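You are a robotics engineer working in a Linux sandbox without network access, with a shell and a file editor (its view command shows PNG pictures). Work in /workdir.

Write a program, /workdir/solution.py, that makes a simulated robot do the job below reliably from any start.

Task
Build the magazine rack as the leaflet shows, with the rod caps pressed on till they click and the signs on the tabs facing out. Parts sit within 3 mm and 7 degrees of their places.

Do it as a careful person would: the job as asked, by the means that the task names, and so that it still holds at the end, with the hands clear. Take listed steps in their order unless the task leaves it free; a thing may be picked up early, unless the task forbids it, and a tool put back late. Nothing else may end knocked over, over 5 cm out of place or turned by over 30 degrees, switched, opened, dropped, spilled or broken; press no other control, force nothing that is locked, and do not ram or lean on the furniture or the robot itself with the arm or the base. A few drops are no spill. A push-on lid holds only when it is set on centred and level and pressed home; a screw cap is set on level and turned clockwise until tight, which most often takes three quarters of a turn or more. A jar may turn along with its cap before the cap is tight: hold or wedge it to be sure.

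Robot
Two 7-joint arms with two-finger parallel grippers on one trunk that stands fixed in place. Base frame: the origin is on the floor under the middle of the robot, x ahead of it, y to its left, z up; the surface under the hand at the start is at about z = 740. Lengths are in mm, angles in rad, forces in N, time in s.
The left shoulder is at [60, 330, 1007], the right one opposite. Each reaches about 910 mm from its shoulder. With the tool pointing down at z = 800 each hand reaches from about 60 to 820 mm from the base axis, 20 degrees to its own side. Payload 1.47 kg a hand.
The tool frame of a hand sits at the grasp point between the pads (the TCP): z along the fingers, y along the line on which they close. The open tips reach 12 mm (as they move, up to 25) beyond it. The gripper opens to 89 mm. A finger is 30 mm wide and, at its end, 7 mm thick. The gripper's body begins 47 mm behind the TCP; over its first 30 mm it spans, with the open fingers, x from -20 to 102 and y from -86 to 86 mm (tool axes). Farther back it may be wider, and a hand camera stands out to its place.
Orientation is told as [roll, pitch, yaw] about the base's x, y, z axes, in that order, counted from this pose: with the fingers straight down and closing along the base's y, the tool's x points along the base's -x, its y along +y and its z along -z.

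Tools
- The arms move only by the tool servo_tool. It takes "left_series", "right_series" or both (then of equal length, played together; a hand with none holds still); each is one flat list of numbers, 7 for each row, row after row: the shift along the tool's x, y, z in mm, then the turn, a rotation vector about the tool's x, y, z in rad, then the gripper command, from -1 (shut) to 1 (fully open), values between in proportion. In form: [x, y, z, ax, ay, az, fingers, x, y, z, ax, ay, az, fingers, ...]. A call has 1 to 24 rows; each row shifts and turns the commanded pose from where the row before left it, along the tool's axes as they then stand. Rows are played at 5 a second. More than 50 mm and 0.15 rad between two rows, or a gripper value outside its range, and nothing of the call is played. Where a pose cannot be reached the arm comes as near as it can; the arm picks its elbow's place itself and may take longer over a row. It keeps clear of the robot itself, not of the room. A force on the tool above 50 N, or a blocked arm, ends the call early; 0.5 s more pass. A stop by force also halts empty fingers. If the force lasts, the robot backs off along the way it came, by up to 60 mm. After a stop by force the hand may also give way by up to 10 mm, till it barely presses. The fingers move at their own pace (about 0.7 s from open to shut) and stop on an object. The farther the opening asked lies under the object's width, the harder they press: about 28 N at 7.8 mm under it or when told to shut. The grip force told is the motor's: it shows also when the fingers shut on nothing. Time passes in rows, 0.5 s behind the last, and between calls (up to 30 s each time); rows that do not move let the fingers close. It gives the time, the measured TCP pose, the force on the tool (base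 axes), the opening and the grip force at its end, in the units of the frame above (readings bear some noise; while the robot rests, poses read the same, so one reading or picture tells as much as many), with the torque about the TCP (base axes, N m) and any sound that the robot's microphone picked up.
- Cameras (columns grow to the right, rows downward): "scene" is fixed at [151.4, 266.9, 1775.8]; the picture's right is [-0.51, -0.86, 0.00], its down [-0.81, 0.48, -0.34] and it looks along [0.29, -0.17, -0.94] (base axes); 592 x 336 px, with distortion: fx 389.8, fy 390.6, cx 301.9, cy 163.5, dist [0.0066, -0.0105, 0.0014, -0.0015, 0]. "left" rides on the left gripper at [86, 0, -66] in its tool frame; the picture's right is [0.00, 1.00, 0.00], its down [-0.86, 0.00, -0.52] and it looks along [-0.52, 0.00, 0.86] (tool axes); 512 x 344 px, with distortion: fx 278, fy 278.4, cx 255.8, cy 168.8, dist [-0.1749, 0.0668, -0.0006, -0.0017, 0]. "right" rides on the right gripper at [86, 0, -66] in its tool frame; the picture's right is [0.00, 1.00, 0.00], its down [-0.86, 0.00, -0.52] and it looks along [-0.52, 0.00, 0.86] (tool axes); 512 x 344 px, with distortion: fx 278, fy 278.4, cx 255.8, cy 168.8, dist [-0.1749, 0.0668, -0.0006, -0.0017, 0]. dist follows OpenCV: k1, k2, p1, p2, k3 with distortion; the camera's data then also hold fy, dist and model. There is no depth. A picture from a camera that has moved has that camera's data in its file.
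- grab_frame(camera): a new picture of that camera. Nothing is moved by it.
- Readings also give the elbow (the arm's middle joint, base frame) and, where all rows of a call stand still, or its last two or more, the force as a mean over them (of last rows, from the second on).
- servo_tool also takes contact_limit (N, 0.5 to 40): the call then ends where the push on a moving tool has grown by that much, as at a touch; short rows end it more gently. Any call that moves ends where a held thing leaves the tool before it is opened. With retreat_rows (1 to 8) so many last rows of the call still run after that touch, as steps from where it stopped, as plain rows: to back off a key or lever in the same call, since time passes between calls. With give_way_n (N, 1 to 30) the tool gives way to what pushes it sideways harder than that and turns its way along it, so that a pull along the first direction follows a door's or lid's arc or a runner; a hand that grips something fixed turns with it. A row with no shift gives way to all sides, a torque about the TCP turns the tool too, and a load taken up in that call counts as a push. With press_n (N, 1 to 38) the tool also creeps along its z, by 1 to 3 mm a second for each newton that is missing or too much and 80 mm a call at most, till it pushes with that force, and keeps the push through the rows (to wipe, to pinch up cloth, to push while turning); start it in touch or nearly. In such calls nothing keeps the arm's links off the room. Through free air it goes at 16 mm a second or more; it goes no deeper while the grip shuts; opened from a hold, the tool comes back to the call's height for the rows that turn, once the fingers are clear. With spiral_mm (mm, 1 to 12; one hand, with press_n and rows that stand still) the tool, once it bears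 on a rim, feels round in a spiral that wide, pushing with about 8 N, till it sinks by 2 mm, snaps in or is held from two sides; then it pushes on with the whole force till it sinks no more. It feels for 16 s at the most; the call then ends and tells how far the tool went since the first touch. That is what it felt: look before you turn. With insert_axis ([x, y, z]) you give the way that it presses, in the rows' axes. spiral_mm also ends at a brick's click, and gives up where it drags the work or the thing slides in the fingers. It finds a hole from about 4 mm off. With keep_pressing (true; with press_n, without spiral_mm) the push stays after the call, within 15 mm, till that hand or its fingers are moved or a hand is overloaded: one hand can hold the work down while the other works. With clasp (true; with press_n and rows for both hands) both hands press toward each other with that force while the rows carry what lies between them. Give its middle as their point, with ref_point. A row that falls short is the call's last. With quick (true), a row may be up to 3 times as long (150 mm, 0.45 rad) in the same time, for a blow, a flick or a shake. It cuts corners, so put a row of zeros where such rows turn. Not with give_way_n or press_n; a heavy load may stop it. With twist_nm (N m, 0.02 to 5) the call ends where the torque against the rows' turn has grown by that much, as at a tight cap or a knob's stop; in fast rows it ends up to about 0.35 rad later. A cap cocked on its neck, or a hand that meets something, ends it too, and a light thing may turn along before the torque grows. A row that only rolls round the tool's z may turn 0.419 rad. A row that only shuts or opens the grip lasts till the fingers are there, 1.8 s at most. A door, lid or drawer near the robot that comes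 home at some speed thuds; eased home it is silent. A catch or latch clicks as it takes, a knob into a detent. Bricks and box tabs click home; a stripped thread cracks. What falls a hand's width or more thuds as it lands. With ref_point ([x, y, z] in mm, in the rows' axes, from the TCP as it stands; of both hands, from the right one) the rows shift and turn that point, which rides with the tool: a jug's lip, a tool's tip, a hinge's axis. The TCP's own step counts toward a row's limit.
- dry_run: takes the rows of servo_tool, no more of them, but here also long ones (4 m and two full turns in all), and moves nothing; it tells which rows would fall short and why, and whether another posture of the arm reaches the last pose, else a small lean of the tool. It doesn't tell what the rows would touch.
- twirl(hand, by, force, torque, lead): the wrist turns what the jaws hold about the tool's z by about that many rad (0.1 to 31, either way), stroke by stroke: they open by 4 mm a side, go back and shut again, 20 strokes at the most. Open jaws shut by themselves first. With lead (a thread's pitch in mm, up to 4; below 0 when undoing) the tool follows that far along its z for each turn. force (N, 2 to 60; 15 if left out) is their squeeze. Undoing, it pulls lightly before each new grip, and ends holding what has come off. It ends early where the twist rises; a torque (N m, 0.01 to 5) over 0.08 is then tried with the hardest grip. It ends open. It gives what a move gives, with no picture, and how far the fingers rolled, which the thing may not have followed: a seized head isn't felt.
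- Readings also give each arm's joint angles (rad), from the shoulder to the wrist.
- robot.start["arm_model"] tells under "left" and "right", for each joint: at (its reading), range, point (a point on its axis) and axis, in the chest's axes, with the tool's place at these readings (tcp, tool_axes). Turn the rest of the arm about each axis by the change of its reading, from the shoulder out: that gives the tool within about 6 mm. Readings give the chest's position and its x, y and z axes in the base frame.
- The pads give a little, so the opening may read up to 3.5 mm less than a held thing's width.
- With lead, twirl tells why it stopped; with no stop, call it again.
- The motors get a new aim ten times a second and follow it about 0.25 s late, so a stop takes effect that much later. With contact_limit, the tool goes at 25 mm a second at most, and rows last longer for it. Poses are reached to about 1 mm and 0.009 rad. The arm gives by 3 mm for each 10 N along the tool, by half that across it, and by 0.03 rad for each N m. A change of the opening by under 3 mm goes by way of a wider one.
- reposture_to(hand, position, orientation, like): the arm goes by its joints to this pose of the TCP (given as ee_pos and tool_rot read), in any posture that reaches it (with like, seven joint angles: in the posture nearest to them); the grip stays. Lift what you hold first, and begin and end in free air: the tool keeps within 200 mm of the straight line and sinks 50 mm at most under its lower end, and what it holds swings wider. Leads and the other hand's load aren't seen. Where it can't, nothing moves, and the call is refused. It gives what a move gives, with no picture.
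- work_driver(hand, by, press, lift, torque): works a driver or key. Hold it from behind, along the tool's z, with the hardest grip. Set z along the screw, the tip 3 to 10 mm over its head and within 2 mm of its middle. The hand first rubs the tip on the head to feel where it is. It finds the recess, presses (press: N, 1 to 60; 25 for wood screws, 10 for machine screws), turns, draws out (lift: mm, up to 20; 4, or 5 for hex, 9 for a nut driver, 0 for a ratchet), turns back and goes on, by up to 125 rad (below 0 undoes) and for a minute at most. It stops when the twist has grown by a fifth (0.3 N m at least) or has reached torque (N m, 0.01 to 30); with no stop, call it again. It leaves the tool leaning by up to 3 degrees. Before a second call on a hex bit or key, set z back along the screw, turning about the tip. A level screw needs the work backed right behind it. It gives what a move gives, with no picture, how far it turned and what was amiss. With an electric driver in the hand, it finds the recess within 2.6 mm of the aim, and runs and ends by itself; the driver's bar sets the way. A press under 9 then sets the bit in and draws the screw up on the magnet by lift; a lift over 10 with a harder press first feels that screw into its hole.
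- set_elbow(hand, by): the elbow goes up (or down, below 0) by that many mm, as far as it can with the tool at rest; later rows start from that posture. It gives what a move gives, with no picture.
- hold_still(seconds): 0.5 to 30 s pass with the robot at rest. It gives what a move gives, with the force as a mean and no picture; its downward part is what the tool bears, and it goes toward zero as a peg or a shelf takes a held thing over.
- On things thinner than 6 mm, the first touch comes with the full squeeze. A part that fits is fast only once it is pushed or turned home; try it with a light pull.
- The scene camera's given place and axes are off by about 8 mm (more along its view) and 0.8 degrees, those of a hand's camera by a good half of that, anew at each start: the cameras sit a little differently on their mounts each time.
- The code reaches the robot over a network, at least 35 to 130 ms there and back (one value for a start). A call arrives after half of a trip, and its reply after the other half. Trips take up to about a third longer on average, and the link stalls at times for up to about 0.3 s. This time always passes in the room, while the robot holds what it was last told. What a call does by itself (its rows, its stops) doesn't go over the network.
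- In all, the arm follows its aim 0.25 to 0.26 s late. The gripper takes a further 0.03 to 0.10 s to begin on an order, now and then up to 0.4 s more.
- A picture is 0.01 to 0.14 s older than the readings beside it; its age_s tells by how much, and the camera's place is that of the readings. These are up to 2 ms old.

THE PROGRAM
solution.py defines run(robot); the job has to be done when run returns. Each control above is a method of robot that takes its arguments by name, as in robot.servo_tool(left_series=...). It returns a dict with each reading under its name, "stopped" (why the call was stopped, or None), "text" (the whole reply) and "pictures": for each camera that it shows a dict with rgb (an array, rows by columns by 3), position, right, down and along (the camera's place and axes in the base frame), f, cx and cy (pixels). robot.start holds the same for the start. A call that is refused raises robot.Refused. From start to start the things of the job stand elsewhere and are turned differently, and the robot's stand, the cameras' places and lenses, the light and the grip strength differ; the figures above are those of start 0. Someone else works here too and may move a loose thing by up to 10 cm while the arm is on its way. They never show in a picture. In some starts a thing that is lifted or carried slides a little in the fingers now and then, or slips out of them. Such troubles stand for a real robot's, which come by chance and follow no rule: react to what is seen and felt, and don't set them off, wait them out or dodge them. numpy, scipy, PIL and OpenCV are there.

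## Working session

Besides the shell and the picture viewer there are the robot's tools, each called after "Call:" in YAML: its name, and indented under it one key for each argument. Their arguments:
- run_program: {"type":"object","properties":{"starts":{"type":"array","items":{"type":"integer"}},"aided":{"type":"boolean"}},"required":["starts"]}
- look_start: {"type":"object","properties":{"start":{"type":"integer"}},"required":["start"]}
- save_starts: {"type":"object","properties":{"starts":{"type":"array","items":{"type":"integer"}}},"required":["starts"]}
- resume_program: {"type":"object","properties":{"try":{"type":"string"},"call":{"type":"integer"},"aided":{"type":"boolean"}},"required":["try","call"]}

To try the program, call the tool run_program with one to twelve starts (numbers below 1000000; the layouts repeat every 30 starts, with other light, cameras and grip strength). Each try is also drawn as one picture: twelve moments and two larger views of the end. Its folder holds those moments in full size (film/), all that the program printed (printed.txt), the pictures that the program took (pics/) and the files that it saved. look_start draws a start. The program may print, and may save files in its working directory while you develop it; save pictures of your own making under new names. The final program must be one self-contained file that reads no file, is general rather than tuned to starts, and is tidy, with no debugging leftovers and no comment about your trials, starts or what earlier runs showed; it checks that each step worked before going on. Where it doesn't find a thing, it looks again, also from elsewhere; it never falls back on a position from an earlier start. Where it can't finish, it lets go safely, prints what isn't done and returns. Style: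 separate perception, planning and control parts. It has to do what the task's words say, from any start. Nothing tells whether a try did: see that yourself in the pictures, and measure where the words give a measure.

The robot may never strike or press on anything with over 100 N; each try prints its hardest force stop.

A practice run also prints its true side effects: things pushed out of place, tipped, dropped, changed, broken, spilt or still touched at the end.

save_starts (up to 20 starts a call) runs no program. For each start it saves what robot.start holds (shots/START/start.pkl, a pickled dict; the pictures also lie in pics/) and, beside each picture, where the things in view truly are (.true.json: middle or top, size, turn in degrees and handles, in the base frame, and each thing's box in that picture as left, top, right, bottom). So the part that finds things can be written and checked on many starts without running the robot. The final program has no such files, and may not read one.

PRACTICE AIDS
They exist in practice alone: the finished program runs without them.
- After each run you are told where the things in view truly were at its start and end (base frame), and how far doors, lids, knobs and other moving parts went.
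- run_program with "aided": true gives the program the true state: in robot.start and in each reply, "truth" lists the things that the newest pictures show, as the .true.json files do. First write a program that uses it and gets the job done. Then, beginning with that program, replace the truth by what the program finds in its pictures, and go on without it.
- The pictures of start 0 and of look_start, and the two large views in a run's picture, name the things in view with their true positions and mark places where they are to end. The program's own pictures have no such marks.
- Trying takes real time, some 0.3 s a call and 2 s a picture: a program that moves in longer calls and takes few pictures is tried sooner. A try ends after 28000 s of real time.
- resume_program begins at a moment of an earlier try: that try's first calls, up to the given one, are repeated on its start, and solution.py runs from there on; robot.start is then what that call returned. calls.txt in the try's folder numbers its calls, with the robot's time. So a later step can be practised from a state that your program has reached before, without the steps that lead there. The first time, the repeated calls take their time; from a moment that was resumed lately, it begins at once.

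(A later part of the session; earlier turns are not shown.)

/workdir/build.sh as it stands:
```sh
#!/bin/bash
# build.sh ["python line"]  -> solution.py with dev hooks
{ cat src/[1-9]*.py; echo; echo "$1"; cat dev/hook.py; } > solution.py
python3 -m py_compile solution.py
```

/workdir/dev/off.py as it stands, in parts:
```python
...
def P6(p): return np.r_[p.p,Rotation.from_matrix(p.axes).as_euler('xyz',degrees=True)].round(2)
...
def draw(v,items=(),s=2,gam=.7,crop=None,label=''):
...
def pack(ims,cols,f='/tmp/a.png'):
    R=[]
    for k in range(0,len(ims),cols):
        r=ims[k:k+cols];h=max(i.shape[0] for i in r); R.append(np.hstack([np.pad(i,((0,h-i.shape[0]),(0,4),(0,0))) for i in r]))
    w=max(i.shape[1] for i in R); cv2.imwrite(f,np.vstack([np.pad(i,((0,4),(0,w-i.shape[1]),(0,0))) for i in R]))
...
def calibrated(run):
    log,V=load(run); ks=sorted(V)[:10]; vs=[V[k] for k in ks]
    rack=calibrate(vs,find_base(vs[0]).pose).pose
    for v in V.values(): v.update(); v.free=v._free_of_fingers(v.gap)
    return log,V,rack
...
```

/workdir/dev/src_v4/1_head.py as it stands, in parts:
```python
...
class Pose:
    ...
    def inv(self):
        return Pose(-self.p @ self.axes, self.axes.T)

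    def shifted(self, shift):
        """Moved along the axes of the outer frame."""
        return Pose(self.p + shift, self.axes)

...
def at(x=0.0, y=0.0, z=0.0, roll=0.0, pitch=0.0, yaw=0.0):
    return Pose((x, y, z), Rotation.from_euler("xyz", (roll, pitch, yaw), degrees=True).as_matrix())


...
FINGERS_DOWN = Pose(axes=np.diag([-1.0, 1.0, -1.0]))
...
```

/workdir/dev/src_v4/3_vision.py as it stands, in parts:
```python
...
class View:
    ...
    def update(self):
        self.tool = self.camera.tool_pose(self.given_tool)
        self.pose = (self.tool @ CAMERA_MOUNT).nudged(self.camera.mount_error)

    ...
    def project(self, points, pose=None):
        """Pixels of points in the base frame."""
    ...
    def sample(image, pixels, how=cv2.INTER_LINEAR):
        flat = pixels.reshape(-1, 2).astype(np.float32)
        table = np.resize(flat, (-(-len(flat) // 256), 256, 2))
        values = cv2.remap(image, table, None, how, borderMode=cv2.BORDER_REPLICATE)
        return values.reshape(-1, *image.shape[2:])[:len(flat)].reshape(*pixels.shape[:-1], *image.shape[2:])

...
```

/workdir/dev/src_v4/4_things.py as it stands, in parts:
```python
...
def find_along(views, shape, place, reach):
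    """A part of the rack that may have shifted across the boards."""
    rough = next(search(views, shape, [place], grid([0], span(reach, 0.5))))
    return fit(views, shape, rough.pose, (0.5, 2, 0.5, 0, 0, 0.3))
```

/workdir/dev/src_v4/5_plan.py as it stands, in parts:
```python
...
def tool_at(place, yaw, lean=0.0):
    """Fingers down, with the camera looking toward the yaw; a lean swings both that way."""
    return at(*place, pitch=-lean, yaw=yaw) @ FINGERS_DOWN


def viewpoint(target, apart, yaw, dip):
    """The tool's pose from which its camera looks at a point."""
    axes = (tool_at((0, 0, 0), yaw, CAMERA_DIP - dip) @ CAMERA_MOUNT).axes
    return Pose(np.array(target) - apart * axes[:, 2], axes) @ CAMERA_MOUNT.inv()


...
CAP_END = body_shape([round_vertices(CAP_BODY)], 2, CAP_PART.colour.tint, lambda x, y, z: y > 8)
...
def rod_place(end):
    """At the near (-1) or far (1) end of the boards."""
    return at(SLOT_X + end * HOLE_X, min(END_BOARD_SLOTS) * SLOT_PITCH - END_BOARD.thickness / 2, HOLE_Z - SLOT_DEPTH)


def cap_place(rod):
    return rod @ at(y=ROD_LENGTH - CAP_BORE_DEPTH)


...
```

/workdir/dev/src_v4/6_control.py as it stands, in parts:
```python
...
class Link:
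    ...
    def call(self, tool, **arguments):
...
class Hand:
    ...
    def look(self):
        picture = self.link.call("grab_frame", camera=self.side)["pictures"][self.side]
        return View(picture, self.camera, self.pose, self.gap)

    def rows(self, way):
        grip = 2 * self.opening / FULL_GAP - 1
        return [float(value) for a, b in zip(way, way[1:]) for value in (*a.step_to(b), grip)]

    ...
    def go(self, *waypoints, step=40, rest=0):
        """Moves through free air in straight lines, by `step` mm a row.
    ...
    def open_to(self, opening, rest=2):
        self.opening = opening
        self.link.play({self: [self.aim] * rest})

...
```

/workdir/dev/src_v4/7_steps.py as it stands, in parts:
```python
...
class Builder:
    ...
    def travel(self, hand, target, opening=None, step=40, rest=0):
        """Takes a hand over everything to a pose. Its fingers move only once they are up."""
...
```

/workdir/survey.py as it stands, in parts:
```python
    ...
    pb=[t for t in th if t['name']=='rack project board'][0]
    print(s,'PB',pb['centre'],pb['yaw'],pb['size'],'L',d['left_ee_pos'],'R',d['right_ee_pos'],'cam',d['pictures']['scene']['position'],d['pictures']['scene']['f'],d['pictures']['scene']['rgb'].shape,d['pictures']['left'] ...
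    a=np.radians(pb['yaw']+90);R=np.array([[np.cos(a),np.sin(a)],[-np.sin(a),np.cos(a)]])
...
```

```bash
cd /workdir && python3 - <<'E'
import glob,re,numpy as np
for d in sorted(glob.glob('runs/02[124]*')):
    L=open(d+'/notes.txt').read().split('=====')
    for s in L:
        if re.match(r' (near|far) cap',s):
            g=re.findall(r'grip (\d) ([\d.]+) \[(.*?)\]',s); c=re.findall(r'carried \[(.*?)\] ([\d.]+) \[(.*?)\] ([\d.]+)',s)
            p=re.findall(r'\] (True|False) \[(.*?)\] \[(.*?)\] \[(.*?)\] \[(.*?)\] ?(\w*)',s)
            if not p: continue
            f=lambda t:np.array(t.replace(',',' ').split(),float)
            a,b=f(c[0][0]),f(c[0][2]); last=p[-1]
            print(d[-7:],'lift',g[-1][0],'gz %.1f'%f(g[-1][2])[2],'| y %.1f z %.1f r %.1f q%s | y %.1f z %.1f r %.1f q%s'%(a[1],a[2],a[3],c[0][1],b[1],b[2],b[3],c[0][3]),'| n',len(p),'F',f(last[2]),'d %.1f'%(f(last[1])[1]-f(last[4])[1]))
E
```

```text
_start1 lift 1 gz -0.7 | y 1.0 z 0.8 r -1.7 q0.91 | y 0.2 z 1.0 r -6.6 q0.91 | n 2 F [-0.6  5.9  3.2] d 0.4
_start1 lift 0 gz -0.6 | y 1.1 z 0.9 r -0.4 q0.81 | y 0.5 z 0.8 r -2.8 q0.81 | n 1 F [-0.5  2.3 -0.3] d 2.4
start10 lift 1 gz -0.1 | y 1.1 z 1.5 r -1.1 q0.94 | y 0.3 z 1.7 r -5.9 q0.94 | n 3 F [0.1 3.6 2.6] d 1.1
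start10 lift 0 gz -1.2 | y 1.3 z 1.5 r -2.1 q0.97 | y 0.5 z 1.7 r -7.5 q0.94 | n 2 F [0.8 2.2 0.8] d 0.1
_start4 lift 2 gz -1.4 | y 0.5 z 1.2 r -2.0 q0.97 | y -0.1 z 1.7 r -8.3 q0.93 | n 2 F [ 0.9  1.4 -0.6] d -0.3
_start4 lift 1 gz -1.3 | y 1.2 z 1.8 r -1.6 q0.83 | y 2.8 z 2.0 r 4.5 q0.82 | n 2 F [1.7 2.8 2. ] d 3.9
_start0 lift 0 gz -0.1 | y 1.1 z 1.0 r -1.1 q0.9 | y 0.6 z 1.0 r -3.6 q0.9 | n 2 F [-0.8  3.2 -0.4] d 1.5
_start0 lift 1 gz -1.0 | y 1.0 z 1.1 r -1.2 q0.97 | y 0.4 z 1.2 r -4.6 q0.97 | n 3 F [-0.9  3.9  2.1] d 1.2
start11 lift 0 gz -0.3 | y 0.9 z 1.1 r -1.8 q0.94 | y 0.1 z 1.3 r -6.7 q0.94 | n 2 F [-1.1  2.9  1.7] d 2.9
start11 lift 0 gz -0.2 | y 0.9 z 1.1 r -2.0 q0.9 | y 0.2 z 1.4 r -7.4 q0.94 | n 3 F [0.1 4.3 2.4] d 0.3
start12 lift 1 gz -0.1 | y 0.3 z 1.2 r -1.5 q0.78 | y 2.3 z 1.5 r 5.6 q0.73 | n 3 F [-1.6  4.3  0.8] d -0.3
start12 lift 0 gz -0.6 | y 0.3 z 1.3 r -1.2 q0.84 | y 1.3 z 1.5 r 2.9 q0.93 | n 2 F [-0.2  4.1  3.4] d 2.2
start13 lift 0 gz -1.6 | y 1.1 z 0.9 r -0.7 q0.86 | y 1.6 z 0.9 r 0.9 q0.86 | n 1 F [2.5 1.6 1. ] d 1.3
start13 lift 0 gz -0.3 | y 1.6 z 1.3 r -0.0 q0.8 | y 2.4 z 1.4 r 2.3 q0.77 | n 2 F [0.6 1.8 0.5] d 1.6
start14 lift 0 gz -1.2 | y 1.4 z 1.3 r -1.0 q1.0 | y 0.2 z 1.3 r -6.1 q0.97 | n 2 F [0.4 2.9 1.5] d 0.5
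start14 lift 0 gz -1.2 | y 1.0 z 0.6 r -1.1 q0.88 | y -0.5 z 0.6 r -7.7 q0.88 | n 2 F [-1.2  3.3 -0.1] d 0.8
start15 lift 1 gz -0.7 | y 1.4 z 1.6 r -1.2 q0.9 | y 1.8 z 1.7 r -0.3 q0.9 | n 2 F [-2.5  4.1  4.3] d 1.2
start15 lift 0 gz -0.8 | y -0.6 z 1.9 r -1.1 q0.88 | y -1.3 z 2.6 r -9.3 q0.91 | n 2 F [0.  2.3 0.1] d 1.6
_start2 lift 0 gz -0.9 | y 0.6 z 1.2 r -1.7 q0.94 | y -0.4 z 1.5 r -7.3 q0.91 | n 2 F [-0.2  1.7  0.7] d -0.1
_start2 lift 0 gz -1.2 | y -0.1 z 1.6 r -1.5 q0.94 | y -0.7 z 1.8 r -4.8 q0.97 | n 3 F [-0.1  2.9  0. ] d -0.8
_start5 lift 1 gz -0.4 | y 1.0 z 1.0 r -1.0 q0.94 | y 0.2 z 1.1 r -5.4 q0.94 | n 2 F [0.1 4.5 1.1] d 2.2
_start5 lift 1 gz -0.7 | y 0.9 z 1.1 r -1.6 q0.9 | y 0.1 z 1.4 r -7.6 q0.9 | n 2 F [1.  2.7 0.6] d -0.4
_start7 lift 0 gz -0.3 | y 0.8 z 1.1 r -2.7 q0.93 | y 0.3 z 1.3 r -7.0 q0.93 | n 2 F [-0.5  4.2  2.2] d 2.4
_start7 lift 0 gz 0.1 | y -1.1 z 1.4 r -1.7 q0.97 | y -1.9 z 2.1 r -10.1 q0.94 | n 2 F [-0.6  3.1  2.6] d 1.7
_start8 lift 0 gz -0.3 | y 1.6 z 1.1 r -0.7 q0.94 | y 2.6 z 1.3 r 2.9 q0.94 | n 3 F [-1.  6.  1.] d 1.4
_start8 lift 0 gz 0.1 | y 0.9 z 0.8 r -1.2 q0.91 | y 0.2 z 0.8 r -4.5 q0.97 | n 3 F [0.  1.9 1. ] d -0.9
_start9 lift 0 gz -0.4 | y 1.7 z 1.3 r -0.1 q0.83 | y 1.7 z 1.3 r -0.1 q0.83 | n 2 F [-2.3  5.1  2. ] d 1.6
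_start9 lift 0 gz -0.3 | y 1.3 z 1.0 r -0.8 q0.83 | y 2.5 z 1.1 r 3.4 q0.79 | n 3 F [0.2 4.8 0.7] d -0.2
start16 lift 0 gz -0.6 | y 1.4 z 1.4 r -1.0 q0.93 | y 0.3 z 1.6 r -7.0 q0.94 | n 2 F [-1.2  1.8  1.1] d 1.0
start16 lift 0 gz -1.3 | y 0.7 z 1.5 r -1.8 q0.88 | y -0.2 z 1.8 r -7.9 q0.94 | n 12 F [1.5 3.5 3.5] d 1.0
start17 lift 0 gz -1.1 | y 0.5 z 1.1 r -1.6 q0.94 | y 1.1 z 1.2 r 0.8 q0.9 | n 6 F [0.7 4.5 2.5] d -0.2
start17 lift 0 gz -1.1 | y 0.6 z 1.2 r -2.1 q0.84 | y 0.1 z 1.6 r -7.3 q0.88 | n 2 F [3.2 2.5 1.9] d 1.2
start18 lift 2 gz -1.2 | y 1.1 z 1.1 r -1.6 q0.91 | y 0.4 z 1.3 r -6.4 q0.94 | n 2 F [-3.7  5.3  1.9] d 0.8
start18 lift 2 gz -1.6 | y 0.7 z 0.9 r -1.6 q0.94 | y -0.2 z 1.3 r -8.0 q0.91 | n 2 F [0.1 3.3 0.6] d 0.4
start19 lift 1 gz -0.4 | y 0.7 z 1.3 r -1.8 q0.94 | y -0.1 z 1.6 r -6.8 q0.97 | n 2 F [1.3 4.8 1.2] d 1.6
start19 lift 0 gz -0.5 | y 1.0 z 1.5 r -0.6 q0.97 | y 0.1 z 1.7 r -6.0 q0.94 | n 2 F [0.5 2.5 0.9] d 1.7
start22 lift 0 gz -0.3 | y 0.8 z 1.4 r -1.6 q1.0 | y -0.1 z 1.5 r -6.0 q0.97 | n 2 F [0.4 1.4 1.3] d 0.0
start22 lift 0 gz -0.4 | y 0.4 z 1.0 r -1.9 q0.97 | y -0.4 z 1.1 r -6.2 q0.94 | n 2 F [-0.6  1.7  0.7] d 1.3
start23 lift 1 gz -1.1 | y 0.8 z 1.5 r -0.9 q0.97 | y 0.1 z 1.8 r -5.7 q0.97 | n 2 F [-1.2  4.3  3.6] d 2.5
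start23 lift 0 gz -0.6 | y 0.3 z 1.4 r 0.3 q0.91 | y -0.2 z 1.5 r -2.8 q0.88 | n 3 F [0.5 4.7 0.3] d 1.1
start24 lift 0 gz -0.1 | y 1.9 z 1.4 r -0.1 q0.93 | y 2.8 z 1.5 r 2.7 q0.93 | n 2 F [-0.6  4.5  1. ] d 2.9
start24 lift 2 gz -2.0 | y 1.0 z 0.9 r -2.1 q0.97 | y 0.6 z 1.0 r -4.9 q0.97 | n 2 F [ 2.1  2.6 -0.3] d 0.7
start26 lift 1 gz -0.1 | y 1.4 z 1.4 r -1.1 q0.8 | y 2.3 z 1.5 r 2.0 q0.83 | n 2 F [-2.5  3.4  2.7] d 1.1
start26 lift 0 gz -0.1 | y 2.0 z 1.4 r 0.7 q0.84 | y 1.3 z 1.4 r -2.3 q0.84 | n 2 F [1.6 2.1 0.6] d 1.9
start27 lift 0 gz -0.3 | y 1.1 z 1.2 r -0.7 q0.78 | y 0.7 z 1.4 r -3.6 q0.78 | n 2 F [-1.6  4.3  3.5] d 0.1
start27 lift 0 gz 0.1 | y 1.2 z 0.9 r -1.3 q0.97 | y 0.8 z 1.1 r -4.1 q0.94 | n 2 F [0.3 2.2 1. ] d 0.7
start28 lift 0 gz -0.8 | y 1.5 z 1.5 r -0.8 q0.97 | y 1.4 z 1.6 r -1.6 q0.97 | n 5 F [-5.3  4.6  5.2] d 1.7
start28 lift 0 gz -1.3 | y 1.8 z 2.1 r 0.2 q0.79 | y 1.0 z 2.3 r -4.7 q0.77 | n 39 F [-0.3 17.2 -0.1] d -1.7
```

```bash
cd /workdir && sed -n '/===== far cap/,/=====.*straight/p' runs/024_start16/notes.txt | cut -c1-170; sed -n '/===== near cap/,/=====.*far cap/p' runs/024_start17/notes.txt | cut -c1-170; cat > /tmp/v.py <<'E'
exec(open('dev/off.py').read())
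log,V,rack=calibrated('024_start18')
for h in ('left','right'):
    vs=[V[k] for k in sorted(V)[:10] if V[k].side==h]
v=V[354]
ims=[]
for end in (-1,1):
    rod=rack@rod_place(end)@at(z=-.7)
    f=find_along([v],CAP_END,cap_place(rod),16);print(f.quality,P6(cap_place(rod).inv()@f.pose))
    ims.append(draw(v,[(CAP_END,f.pose)],s=12,crop=10,gam=1))
pack(ims,2)
E
python3 /tmp/v.py; grep -h "  rod -\?1 " runs/02[124]*/notes.txt | awk '{print $NF}' | sort | uniq -c | head -20
```

```text
[314] ===== far cap
[317] close rod cap [ -24.9  -230.72   -8.68    0.86   -0.01    0.57] 0.97
[321] grip 0 22.2 [-1.   -0.19 -1.33 -0.27 -0.07 -0.02]
[325] base [0.15 0.52 0.02] 0.97
[325] head [ 0.63 -2.48 -0.39 -0.    0.    0.14] 1.0
[332]    carried [-0.05  0.66  1.46 -1.77 -0.   -0.14] 0.88 [ 0.04 -0.25  1.76 -7.87  0.07  0.47] 0.94
[332] held [ 0.04 -0.25  1.76 -7.87  0.07  0.47] 0.94
[336] False [0.84 1.04 1.22 0.33 0.02 0.15] [-1.2, 0.9, -0.4] [-1.5, -0.4, 2.1] [ 1.82 -1.01  1.09] 
[337] False [0.78 0.26 1.4  0.39 0.02 0.26] [-0.3, 3.0, 0.6] [-2.1, -2.2, 1.7] [ 2.   -0.74  1.14] 
[338] False [ 0.92 -0.34  0.9   0.39 -0.1   0.26] [-0.6, 2.9, -0.1] [-2.3, -2.5, 2.0] [1.82 0.12 1.47] 
[339] False [ 1.31 -0.67  0.86  0.56  0.01  0.38] [0.0, 5.0, -0.3] [-1.4, -4.6, 2.7] [1.87 0.02 1.47] 
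[340] False [ 1.71 -0.64  0.14  0.62  0.01  0.38] [-1.2, 6.1, 0.5] [-4.0, -6.9, 3.0] [1.82 0.26 1.47] 
[341] False [1.78 0.1  0.21 0.73 0.13 0.44] [-1.4, 9.2, 1.0] [-5.7, -10.6, 6.1] [2.52 1.06 1.47] 
[342] False [1.74 0.27 0.46 0.9  0.13 0.67] [-2.1, 12.5, 1.4] [-6.2, -12.9, 6.5] [2.67 1.33 1.32] 
[343] False [1.45 0.52 0.63 1.02 0.12 0.72] [-1.6, 13.5, 1.4] [-5.7, -14.0, 5.1] [2.57 1.81 1.09] 
[344] False [1.69 0.67 0.7  1.13 0.12 0.84] [-1.0, 15.8, 2.1] [-6.0, -16.0, 5.2] [2.82 2.15 0.89] 
[347]    carried [ 0.03 -0.01 -0.1   1.47  0.   -0.34] 0.88 [-0.05  1.04 -0.08  6.93  0.1  -0.72] 0.94
[347] held [-0.05  1.04 -0.08  6.93  0.1  -0.72] 0.94
[351] False [-0.06  3.28 -0.02  0.04  0.08 -0.07] [0.2, 0.4, 0.3] [0.0, -0.4, -0.1] [ 1.34 -0.75  0.92] 
[352] False [-0.06  2.18 -0.42  0.04  0.08 -0.07] [1.3, 3.0, 1.2] [-0.4, -1.5, 1.0] [1.39 0.25 1.52] 
[353] False [0.19 1.68 0.08 0.04 0.08 0.1 ] [1.5, 3.5, 3.5] [-0.6, -4.2, 0.6] [1.67 0.72 1.47] snap
[359]   leans [(-2, 7.0), (-1, 0.1), (0, -0.1), (1, -0.3), (2, -0.1)]
[368]   leans [(-2, 0.2), (-1, 0.1), (0, -0.1), (1, -0.3), (2, 0.1)]
[371] ===== setting the boards straight
[242] ===== near cap
[245] cand [ 389.85 -120.76  760.07    0.9     0.02   -0.32] 0.98
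[245] cand [ 389.82 -201.41  759.99    0.2     0.02    0.16] 1.0
[245] cand [300.13 -75.37 759.8    0.2    0.02   2.31] 0.27
[247] close rod cap [ -24.31 -311.09   -8.83    0.22   -0.      0.07] 1.0
[251] grip 0 22.3 [-0.62  0.08 -1.14 -0.13  0.01  0.06]
[255] base [ 0.43 -0.14 -0.09] 0.97
[255] head [ 0.48 -3.51 -0.91  0.   -0.   -0.05] 1.0
[262]    carried [ 0.34  0.47  1.13 -1.61 -0.   -0.29] 0.94 [ 0.32  1.15  1.23  0.82  0.02 -0.5 ] 0.9
[262] held [ 0.34  0.47  1.13 -1.61 -0.   -0.29] 0.94
[266] True [ 0.24  9.09 -1.49 -0.02 -0.02 -0.  ] [0.3, 0.8, 1.2] [0.0, -0.7, 0.7] [ 0.17 -2.67 -1.38] 
[267] True [ 0.84  9.38 -1.06  0.21 -0.01 -0.  ] [-0.1, 4.0, 0.6] [-0.5, -4.6, 1.4] [ 0.62 -2.57 -1.58] 
[268] True [ 1.19  7.88 -0.76  0.21 -0.13  0.01] [1.0, 1.3, 1.8] [0.0, -2.5, 0.4] [ 0.57 -1.5  -1.23] 
[269] True [ 1.08  4.49 -0.39 -0.01 -0.13  0.01] [0.5, 1.1, 1.0] [0.1, -1.0, 0.2] [ 0.17  2.13 -1.37] 
[270] True [ 0.68  4.33 -0.13  0.1  -0.13  0.01] [1.5, 1.1, 0.5] [-1.0, -1.4, -0.2] [ 0.42  3.63 -1.57] 
[271] True [ 1.05  3.39 -0.09 -0.01 -0.13 -0.1 ] [0.7, 4.5, 2.5] [-1.3, -4.5, 0.7] [ 0.88  3.6  -1.62] snap
[277]   leans [(-2, 10.4), (-1, -0.6), (0, -0.9), (1, -0.6), (2, -1.1)]
[286]   leans [(-2, -1.3), (-1, -0.7), (0, -0.9), (1, -0.7), (2, -1.1)]
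[289] ===== far cap
0.9615384615384616 [-0.6  -0.06  0.01  0.   -0.   -0.06]
1.0 [-0.04 -0.77 -0.19  0.   -0.    0.06]
      1 0.35
      1 0.73
      1 0.81
      6 0.85
      7 0.88
      1 0.92
      5 0.96
     29 1.0
```

View /tmp/a.png

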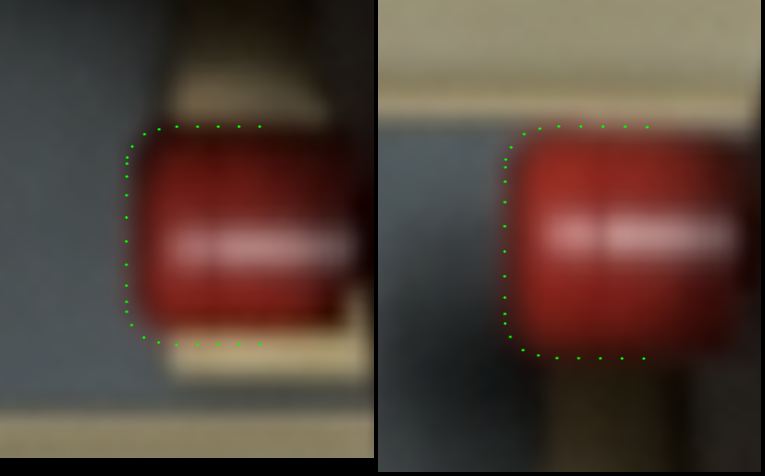

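```bash
cd /workdir && grep "=====" runs/024_start22/notes.txt | tr '\n' ' '; cat dev/kin.py | head -60; cat > /tmp/x.py <<'E'
FROM=('024_start22',26,'divider 1')
def EXTRA(self):
    L,R=self.left,self.right
    self.travel(R,self.rack@viewpoint((0,60,330),330,90,12))
    self.travel(L,self.rack@tool_at((0,60,250),270))
    for g in (0,22,40,89):
        L.open_to(g,rest=4); R.look()
    L.open_to(22)
    L.go(self.rack@tool_at((0,60,250),180),rest=2); R.look()
    L.go(self.rack@tool_at((0,60,170),180),rest=2); R.look()
    L.go(self.rack@tool_at((0,60,170),270),rest=2); R.look()
    rep=self.link.call('dry_run',left_series=L.rows([L.aim,L.aim.shifted((0,0,50)),L.aim.shifted((600,0,50)),L.aim.shifted((-300,0,50))]))
    print({k:v for k,v in rep.items() if k!='pictures'})
    rep=self.link.call('dry_run',left_series=L.rows([L.aim,L.aim.shifted((0,0,50))]))
    print({k:v for k,v in rep.items() if k!='pictures'})
    self.stand_clear=lambda:0
E
./build.sh "$(cat /tmp/x.py)"
```

```text
[0] ===== finding the base [25] ===== divider 1 [60] ===== divider 2 [87] ===== divider 3 [112] ===== end board 1 [144] ===== end board 2 [177] ===== near rod [210] ===== far rod [260] ===== near cap [294] ===== far cap [326] ===== setting the boards straight [335] ===== green tab [364] ===== pink tab [392] ===== yellow tab [420] ===== blue tab import numpy as np, pickle
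from scipy.spatial.transform import Rotation as Rot
from scipy.optimize import least_squares
R0=np.diag([-1.,1.,-1.])
def rpy(r=0,p=0,y=0): return Rot.from_euler('xyz',[r,p,y]).as_matrix()@R0
def deg(r=0,p=0,y=0): return rpy(*np.radians([r,p,y]))
class Kin:
    def __init__(s,start,h):
        m=start['arm_model'][h]; c=np.array(start['chest position'])
        s.q0=np.array(m['at']); s.rng=np.array(m['range']); s.pt=np.array(m['point'])+c
        s.ax=np.array(m['axis']); s.ax/=np.linalg.norm(s.ax,axis=1)[:,None]
        s.tcp=np.array(m['tcp'])+c; s.R=Rot.from_matrix(np.array(m['tool_axes']).T).as_matrix()
    def fk(s,q):
        R=np.eye(3);t=np.zeros(3);P=[];A=[]
        for i in range(7):
            P.append(R@s.pt[i]+t);A.append(R@s.ax[i])
            Q=Rot.from_rotvec(s.ax[i]*(q[i]-s.q0[i])).as_matrix()
            t=t+R@(s.pt[i]-Q@s.pt[i]);R=R@Q
        return R@s.tcp+t,R@s.R,np.array(P),np.array(A)
    def ik(s,p,R,q,w=1.):
        def f(q):
            a,b,P,A=s.fk(q)
            return np.r_[a-p,300*Rot.from_matrix(b@R.T).as_rotvec(),w*0.01*(1400-P[3,2]),w*20*np.maximum(0,np.maximum(q-s.rng[:,1],s.rng[:,0]-q)+0.3)]
        r=least_squares(f,np.clip(q,s.rng[:,0]+.01,s.rng[:,1]-.01),bounds=(s.rng[:,0],s.rng[:,1]))
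        return r.x,np.linalg.norm(r.fun[:6]),s.fk(r.x)[2]
if __name__=='__main__':
    np.set_printoptions(precision=2,suppress=True,linewidth=200)
    st=pickle.load(open('shots/0/start.pkl','rb'))
    K={h:Kin(st,h) for h in ('left','right')}
    for s in range(1,30,3):
        d=pickle.load(open(f'shots/{s}/start.pkl','rb'))
        for h in K: print(s,h,K[h].fk(d[h+'_joint angles'])[0]-d[h+'_ee_pos'],d[h+'_joint angles'],d[h+'_elbow'])
    def best(h,p,R):
        o=[]
        for j7 in (-2.5,0,2.5):
          for j1 in (-.8,0,.8):
            q,e,P=K[h].ik(np.array(p,float),R,np.array([j1,-.2,0,1.5,0,1.4,j7]))
            o.append((round(e/3),-P[3,2],q,P))
        o.sort(key=lambda x:x[:2]); return f'err {o[0][0]*3} q {o[0][2]} elbow {o[0][3][3].round()} wrist {o[0][3][4].round()}'
    for B in ([415,210],[465,10],[515,160],[415,60]):
        x,y=B; print(B)
        for n,h,p,R in [('brd','left',[x,y+355,874],deg(0,0,180)),('brdup','left',[x,y+355,1080],deg(0,0,180)),('slot','left',[x,y-84,880],deg(0,0,180)),
            ('rod','right',[x+120,y-360,780],deg(0,-15,90)),('rodin','right',[x+125,y-100,850],deg(0,-15,90)),('rodin','right',[x-100,y-100,850],deg(0,-15,90)),
            ('cap','left',[x-25,y-299,775],deg(0,0,-90)),('capon','left',[x-100,y+100,850],deg(0,0,-90)),('capon','left',[x+125,y+100,850],deg(0,0,-90)),
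            ('tabR','right',[x-110,y-354,790],deg(0,-20,0)),('tabR','right',[x-135,y+63,800],deg(0,-20,0)),('tabL','left',[x-110,y-354,790],deg(0,-20,0)),('tabL','left',[x-135,y+63,800],deg(0,-20,0))]:
            print('  ',n,h,p,best(h,p,R))
```

```bash
cd /workdir && sed -i "s/,26,'divider 1'/,25,'divider 1'/" /tmp/x.py && ./build.sh "$(cat /tmp/x.py)"
```

```text
(no output)
```

Call:
resume_program:
  try: "024_start22"
  call: 25

```text
start 22: the program ran to its end; ended at 68 s after 19 calls; force stops 0; side effects: none; picture: runs/026_start22/film.png
truly, at the start (base frame, mm): end board middle [415.0, 417.0, 829.0], turned -90.0 degrees; divider middle [415.0, 465.0, 811.0], turned -90.0 degrees; divider middle [415.0, 369.0, 811.0], turned -90.0 degrees; divider middle [415.0, 273.0, 811.0], turned -90.0 degrees; end board middle [415.0, 321.0, 829.0], turned -90.0 degrees; tie rod middle [466.0, -155.0, 767.0], turned 0.0 degrees; tie rod middle [536.0, -155.0, 767.0], turned 0.0 degrees; season tab middle [305.0, -181.0, 769.0], turned -90.0 degrees; season tab middle [305.0, -55.0, 769.0], turned -90.0 degrees; season tab middle [305.0, -244.0, 769.0], turned -90.0 degrees; season tab middle [305.0, -118.0, 769.0], turned -90.0 degrees; rod cap middle [390.0, -109.0, 760.0], turned -90.0 degrees; rod cap middle [390.0, -189.0, 760.0], turned -90.0 degrees; rack base middle [415.0, 110.0, 759.0], turned -90.0 degrees; rack project board middle [415.0, 110.0, 754.0], turned -90.0 degrees; rack leaflet middle [737.0, 204.0, 873.0], turned -87.0 degrees
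truly, at the end (base frame, mm): end board middle [415.0, 417.0, 829.0], turned -90.0 degrees; divider middle [415.0, 465.0, 811.0], turned -90.0 degrees; divider middle [415.0, 369.0, 811.0], turned -90.0 degrees; divider middle [415.0, 273.0, 811.0], turned -90.0 degrees; end board middle [415.0, 321.0, 829.0], turned -90.0 degrees; tie rod middle [466.0, -155.0, 767.0], turned 0.0 degrees; tie rod middle [536.0, -155.0, 767.0], turned 0.0 degrees; season tab middle [305.0, -181.0, 769.0], turned -90.0 degrees; season tab middle [305.0, -55.0, 769.0], turned -90.0 degrees; season tab middle [305.0, -244.0, 769.0], turned -90.0 degrees; season tab middle [305.0, -118.0, 769.0], turned -90.0 degrees; rod cap middle [390.0, -109.0, 760.0], turned -90.0 degrees; rod cap middle [390.0, -189.0, 760.0], turned -90.0 degrees; rack base middle [415.0, 110.0, 759.0], turned -90.0 degrees; rack project board middle [415.0, 110.0, 754.0], turned -90.0 degrees; rack leaflet middle [737.0, 204.0, 873.0], turned -87.0 degrees
{'stopped': None, 'text': 'left hand would fall short: row 2, 3 (row 2: the arm is stretched; short by 292.0 mm and 0.0 rad; another posture of the arm reaches the last pose)', 'left hand would fall short': 'row 2, 3 (row 2: the arm is stretched; short by 292.0 mm and 0.0 rad; another posture of the arm reaches the last pose)'}
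{'stopped': None, 'text': 'every row is in reach', 'every row is in reach': ''}
The rack is built.
```

```bash
cd /workdir && cat > /tmp/v.py <<'E'
exec(open('dev/off.py').read())
log,V,rack=calibrated('026_start22')
rd={};P={}
for i,(n,k,r) in enumerate(log):
    rd.update(r); P[i]=(at(*rd['left_ee_pos'],*np.degrees(rd['left_tool_rot']))@FINGERS_DOWN,rd['left_finger_gap'])
ims=[]
for j,k in enumerate([k for k in sorted(V) if k>25]):
    tool,g=P[k]; v=V[k]; side=j in(4,5)
    us=np.arange(-120,120.1,.5); ws=np.arange(-230,50,.5)
    if j==6: pass
    pts=np.array([[(u,0,w) if side else (0,u,w) for u in us] for w in ws])
    im=v.sample(v.rgb,v.project(tool@pts)); im=(255*(np.clip(im,0,255)/255)**.55).astype(np.uint8)[...,::-1].copy()
    for u in range(-100,101,20): cv2.line(im,(int((u+120)*2),0),(int((u+120)*2),600),(0,160,0) if u else (0,0,255),1)
    for d in range(0,250,20):
        y=int((25-d+230)*2); cv2.line(im,(0,y),(480,y),(0,160,0),1); cv2.putText(im,str(d),(2,y-2),0,.4,(0,255,255))
    cv2.putText(im,f'g{g}',(400,550),0,.5,(0,255,255)); ims.append(im)
pack([ims[i] for i in (0,1,2,3,4,6)],3)
E
python3 /tmp/v.py
```

```text
(no output)
```

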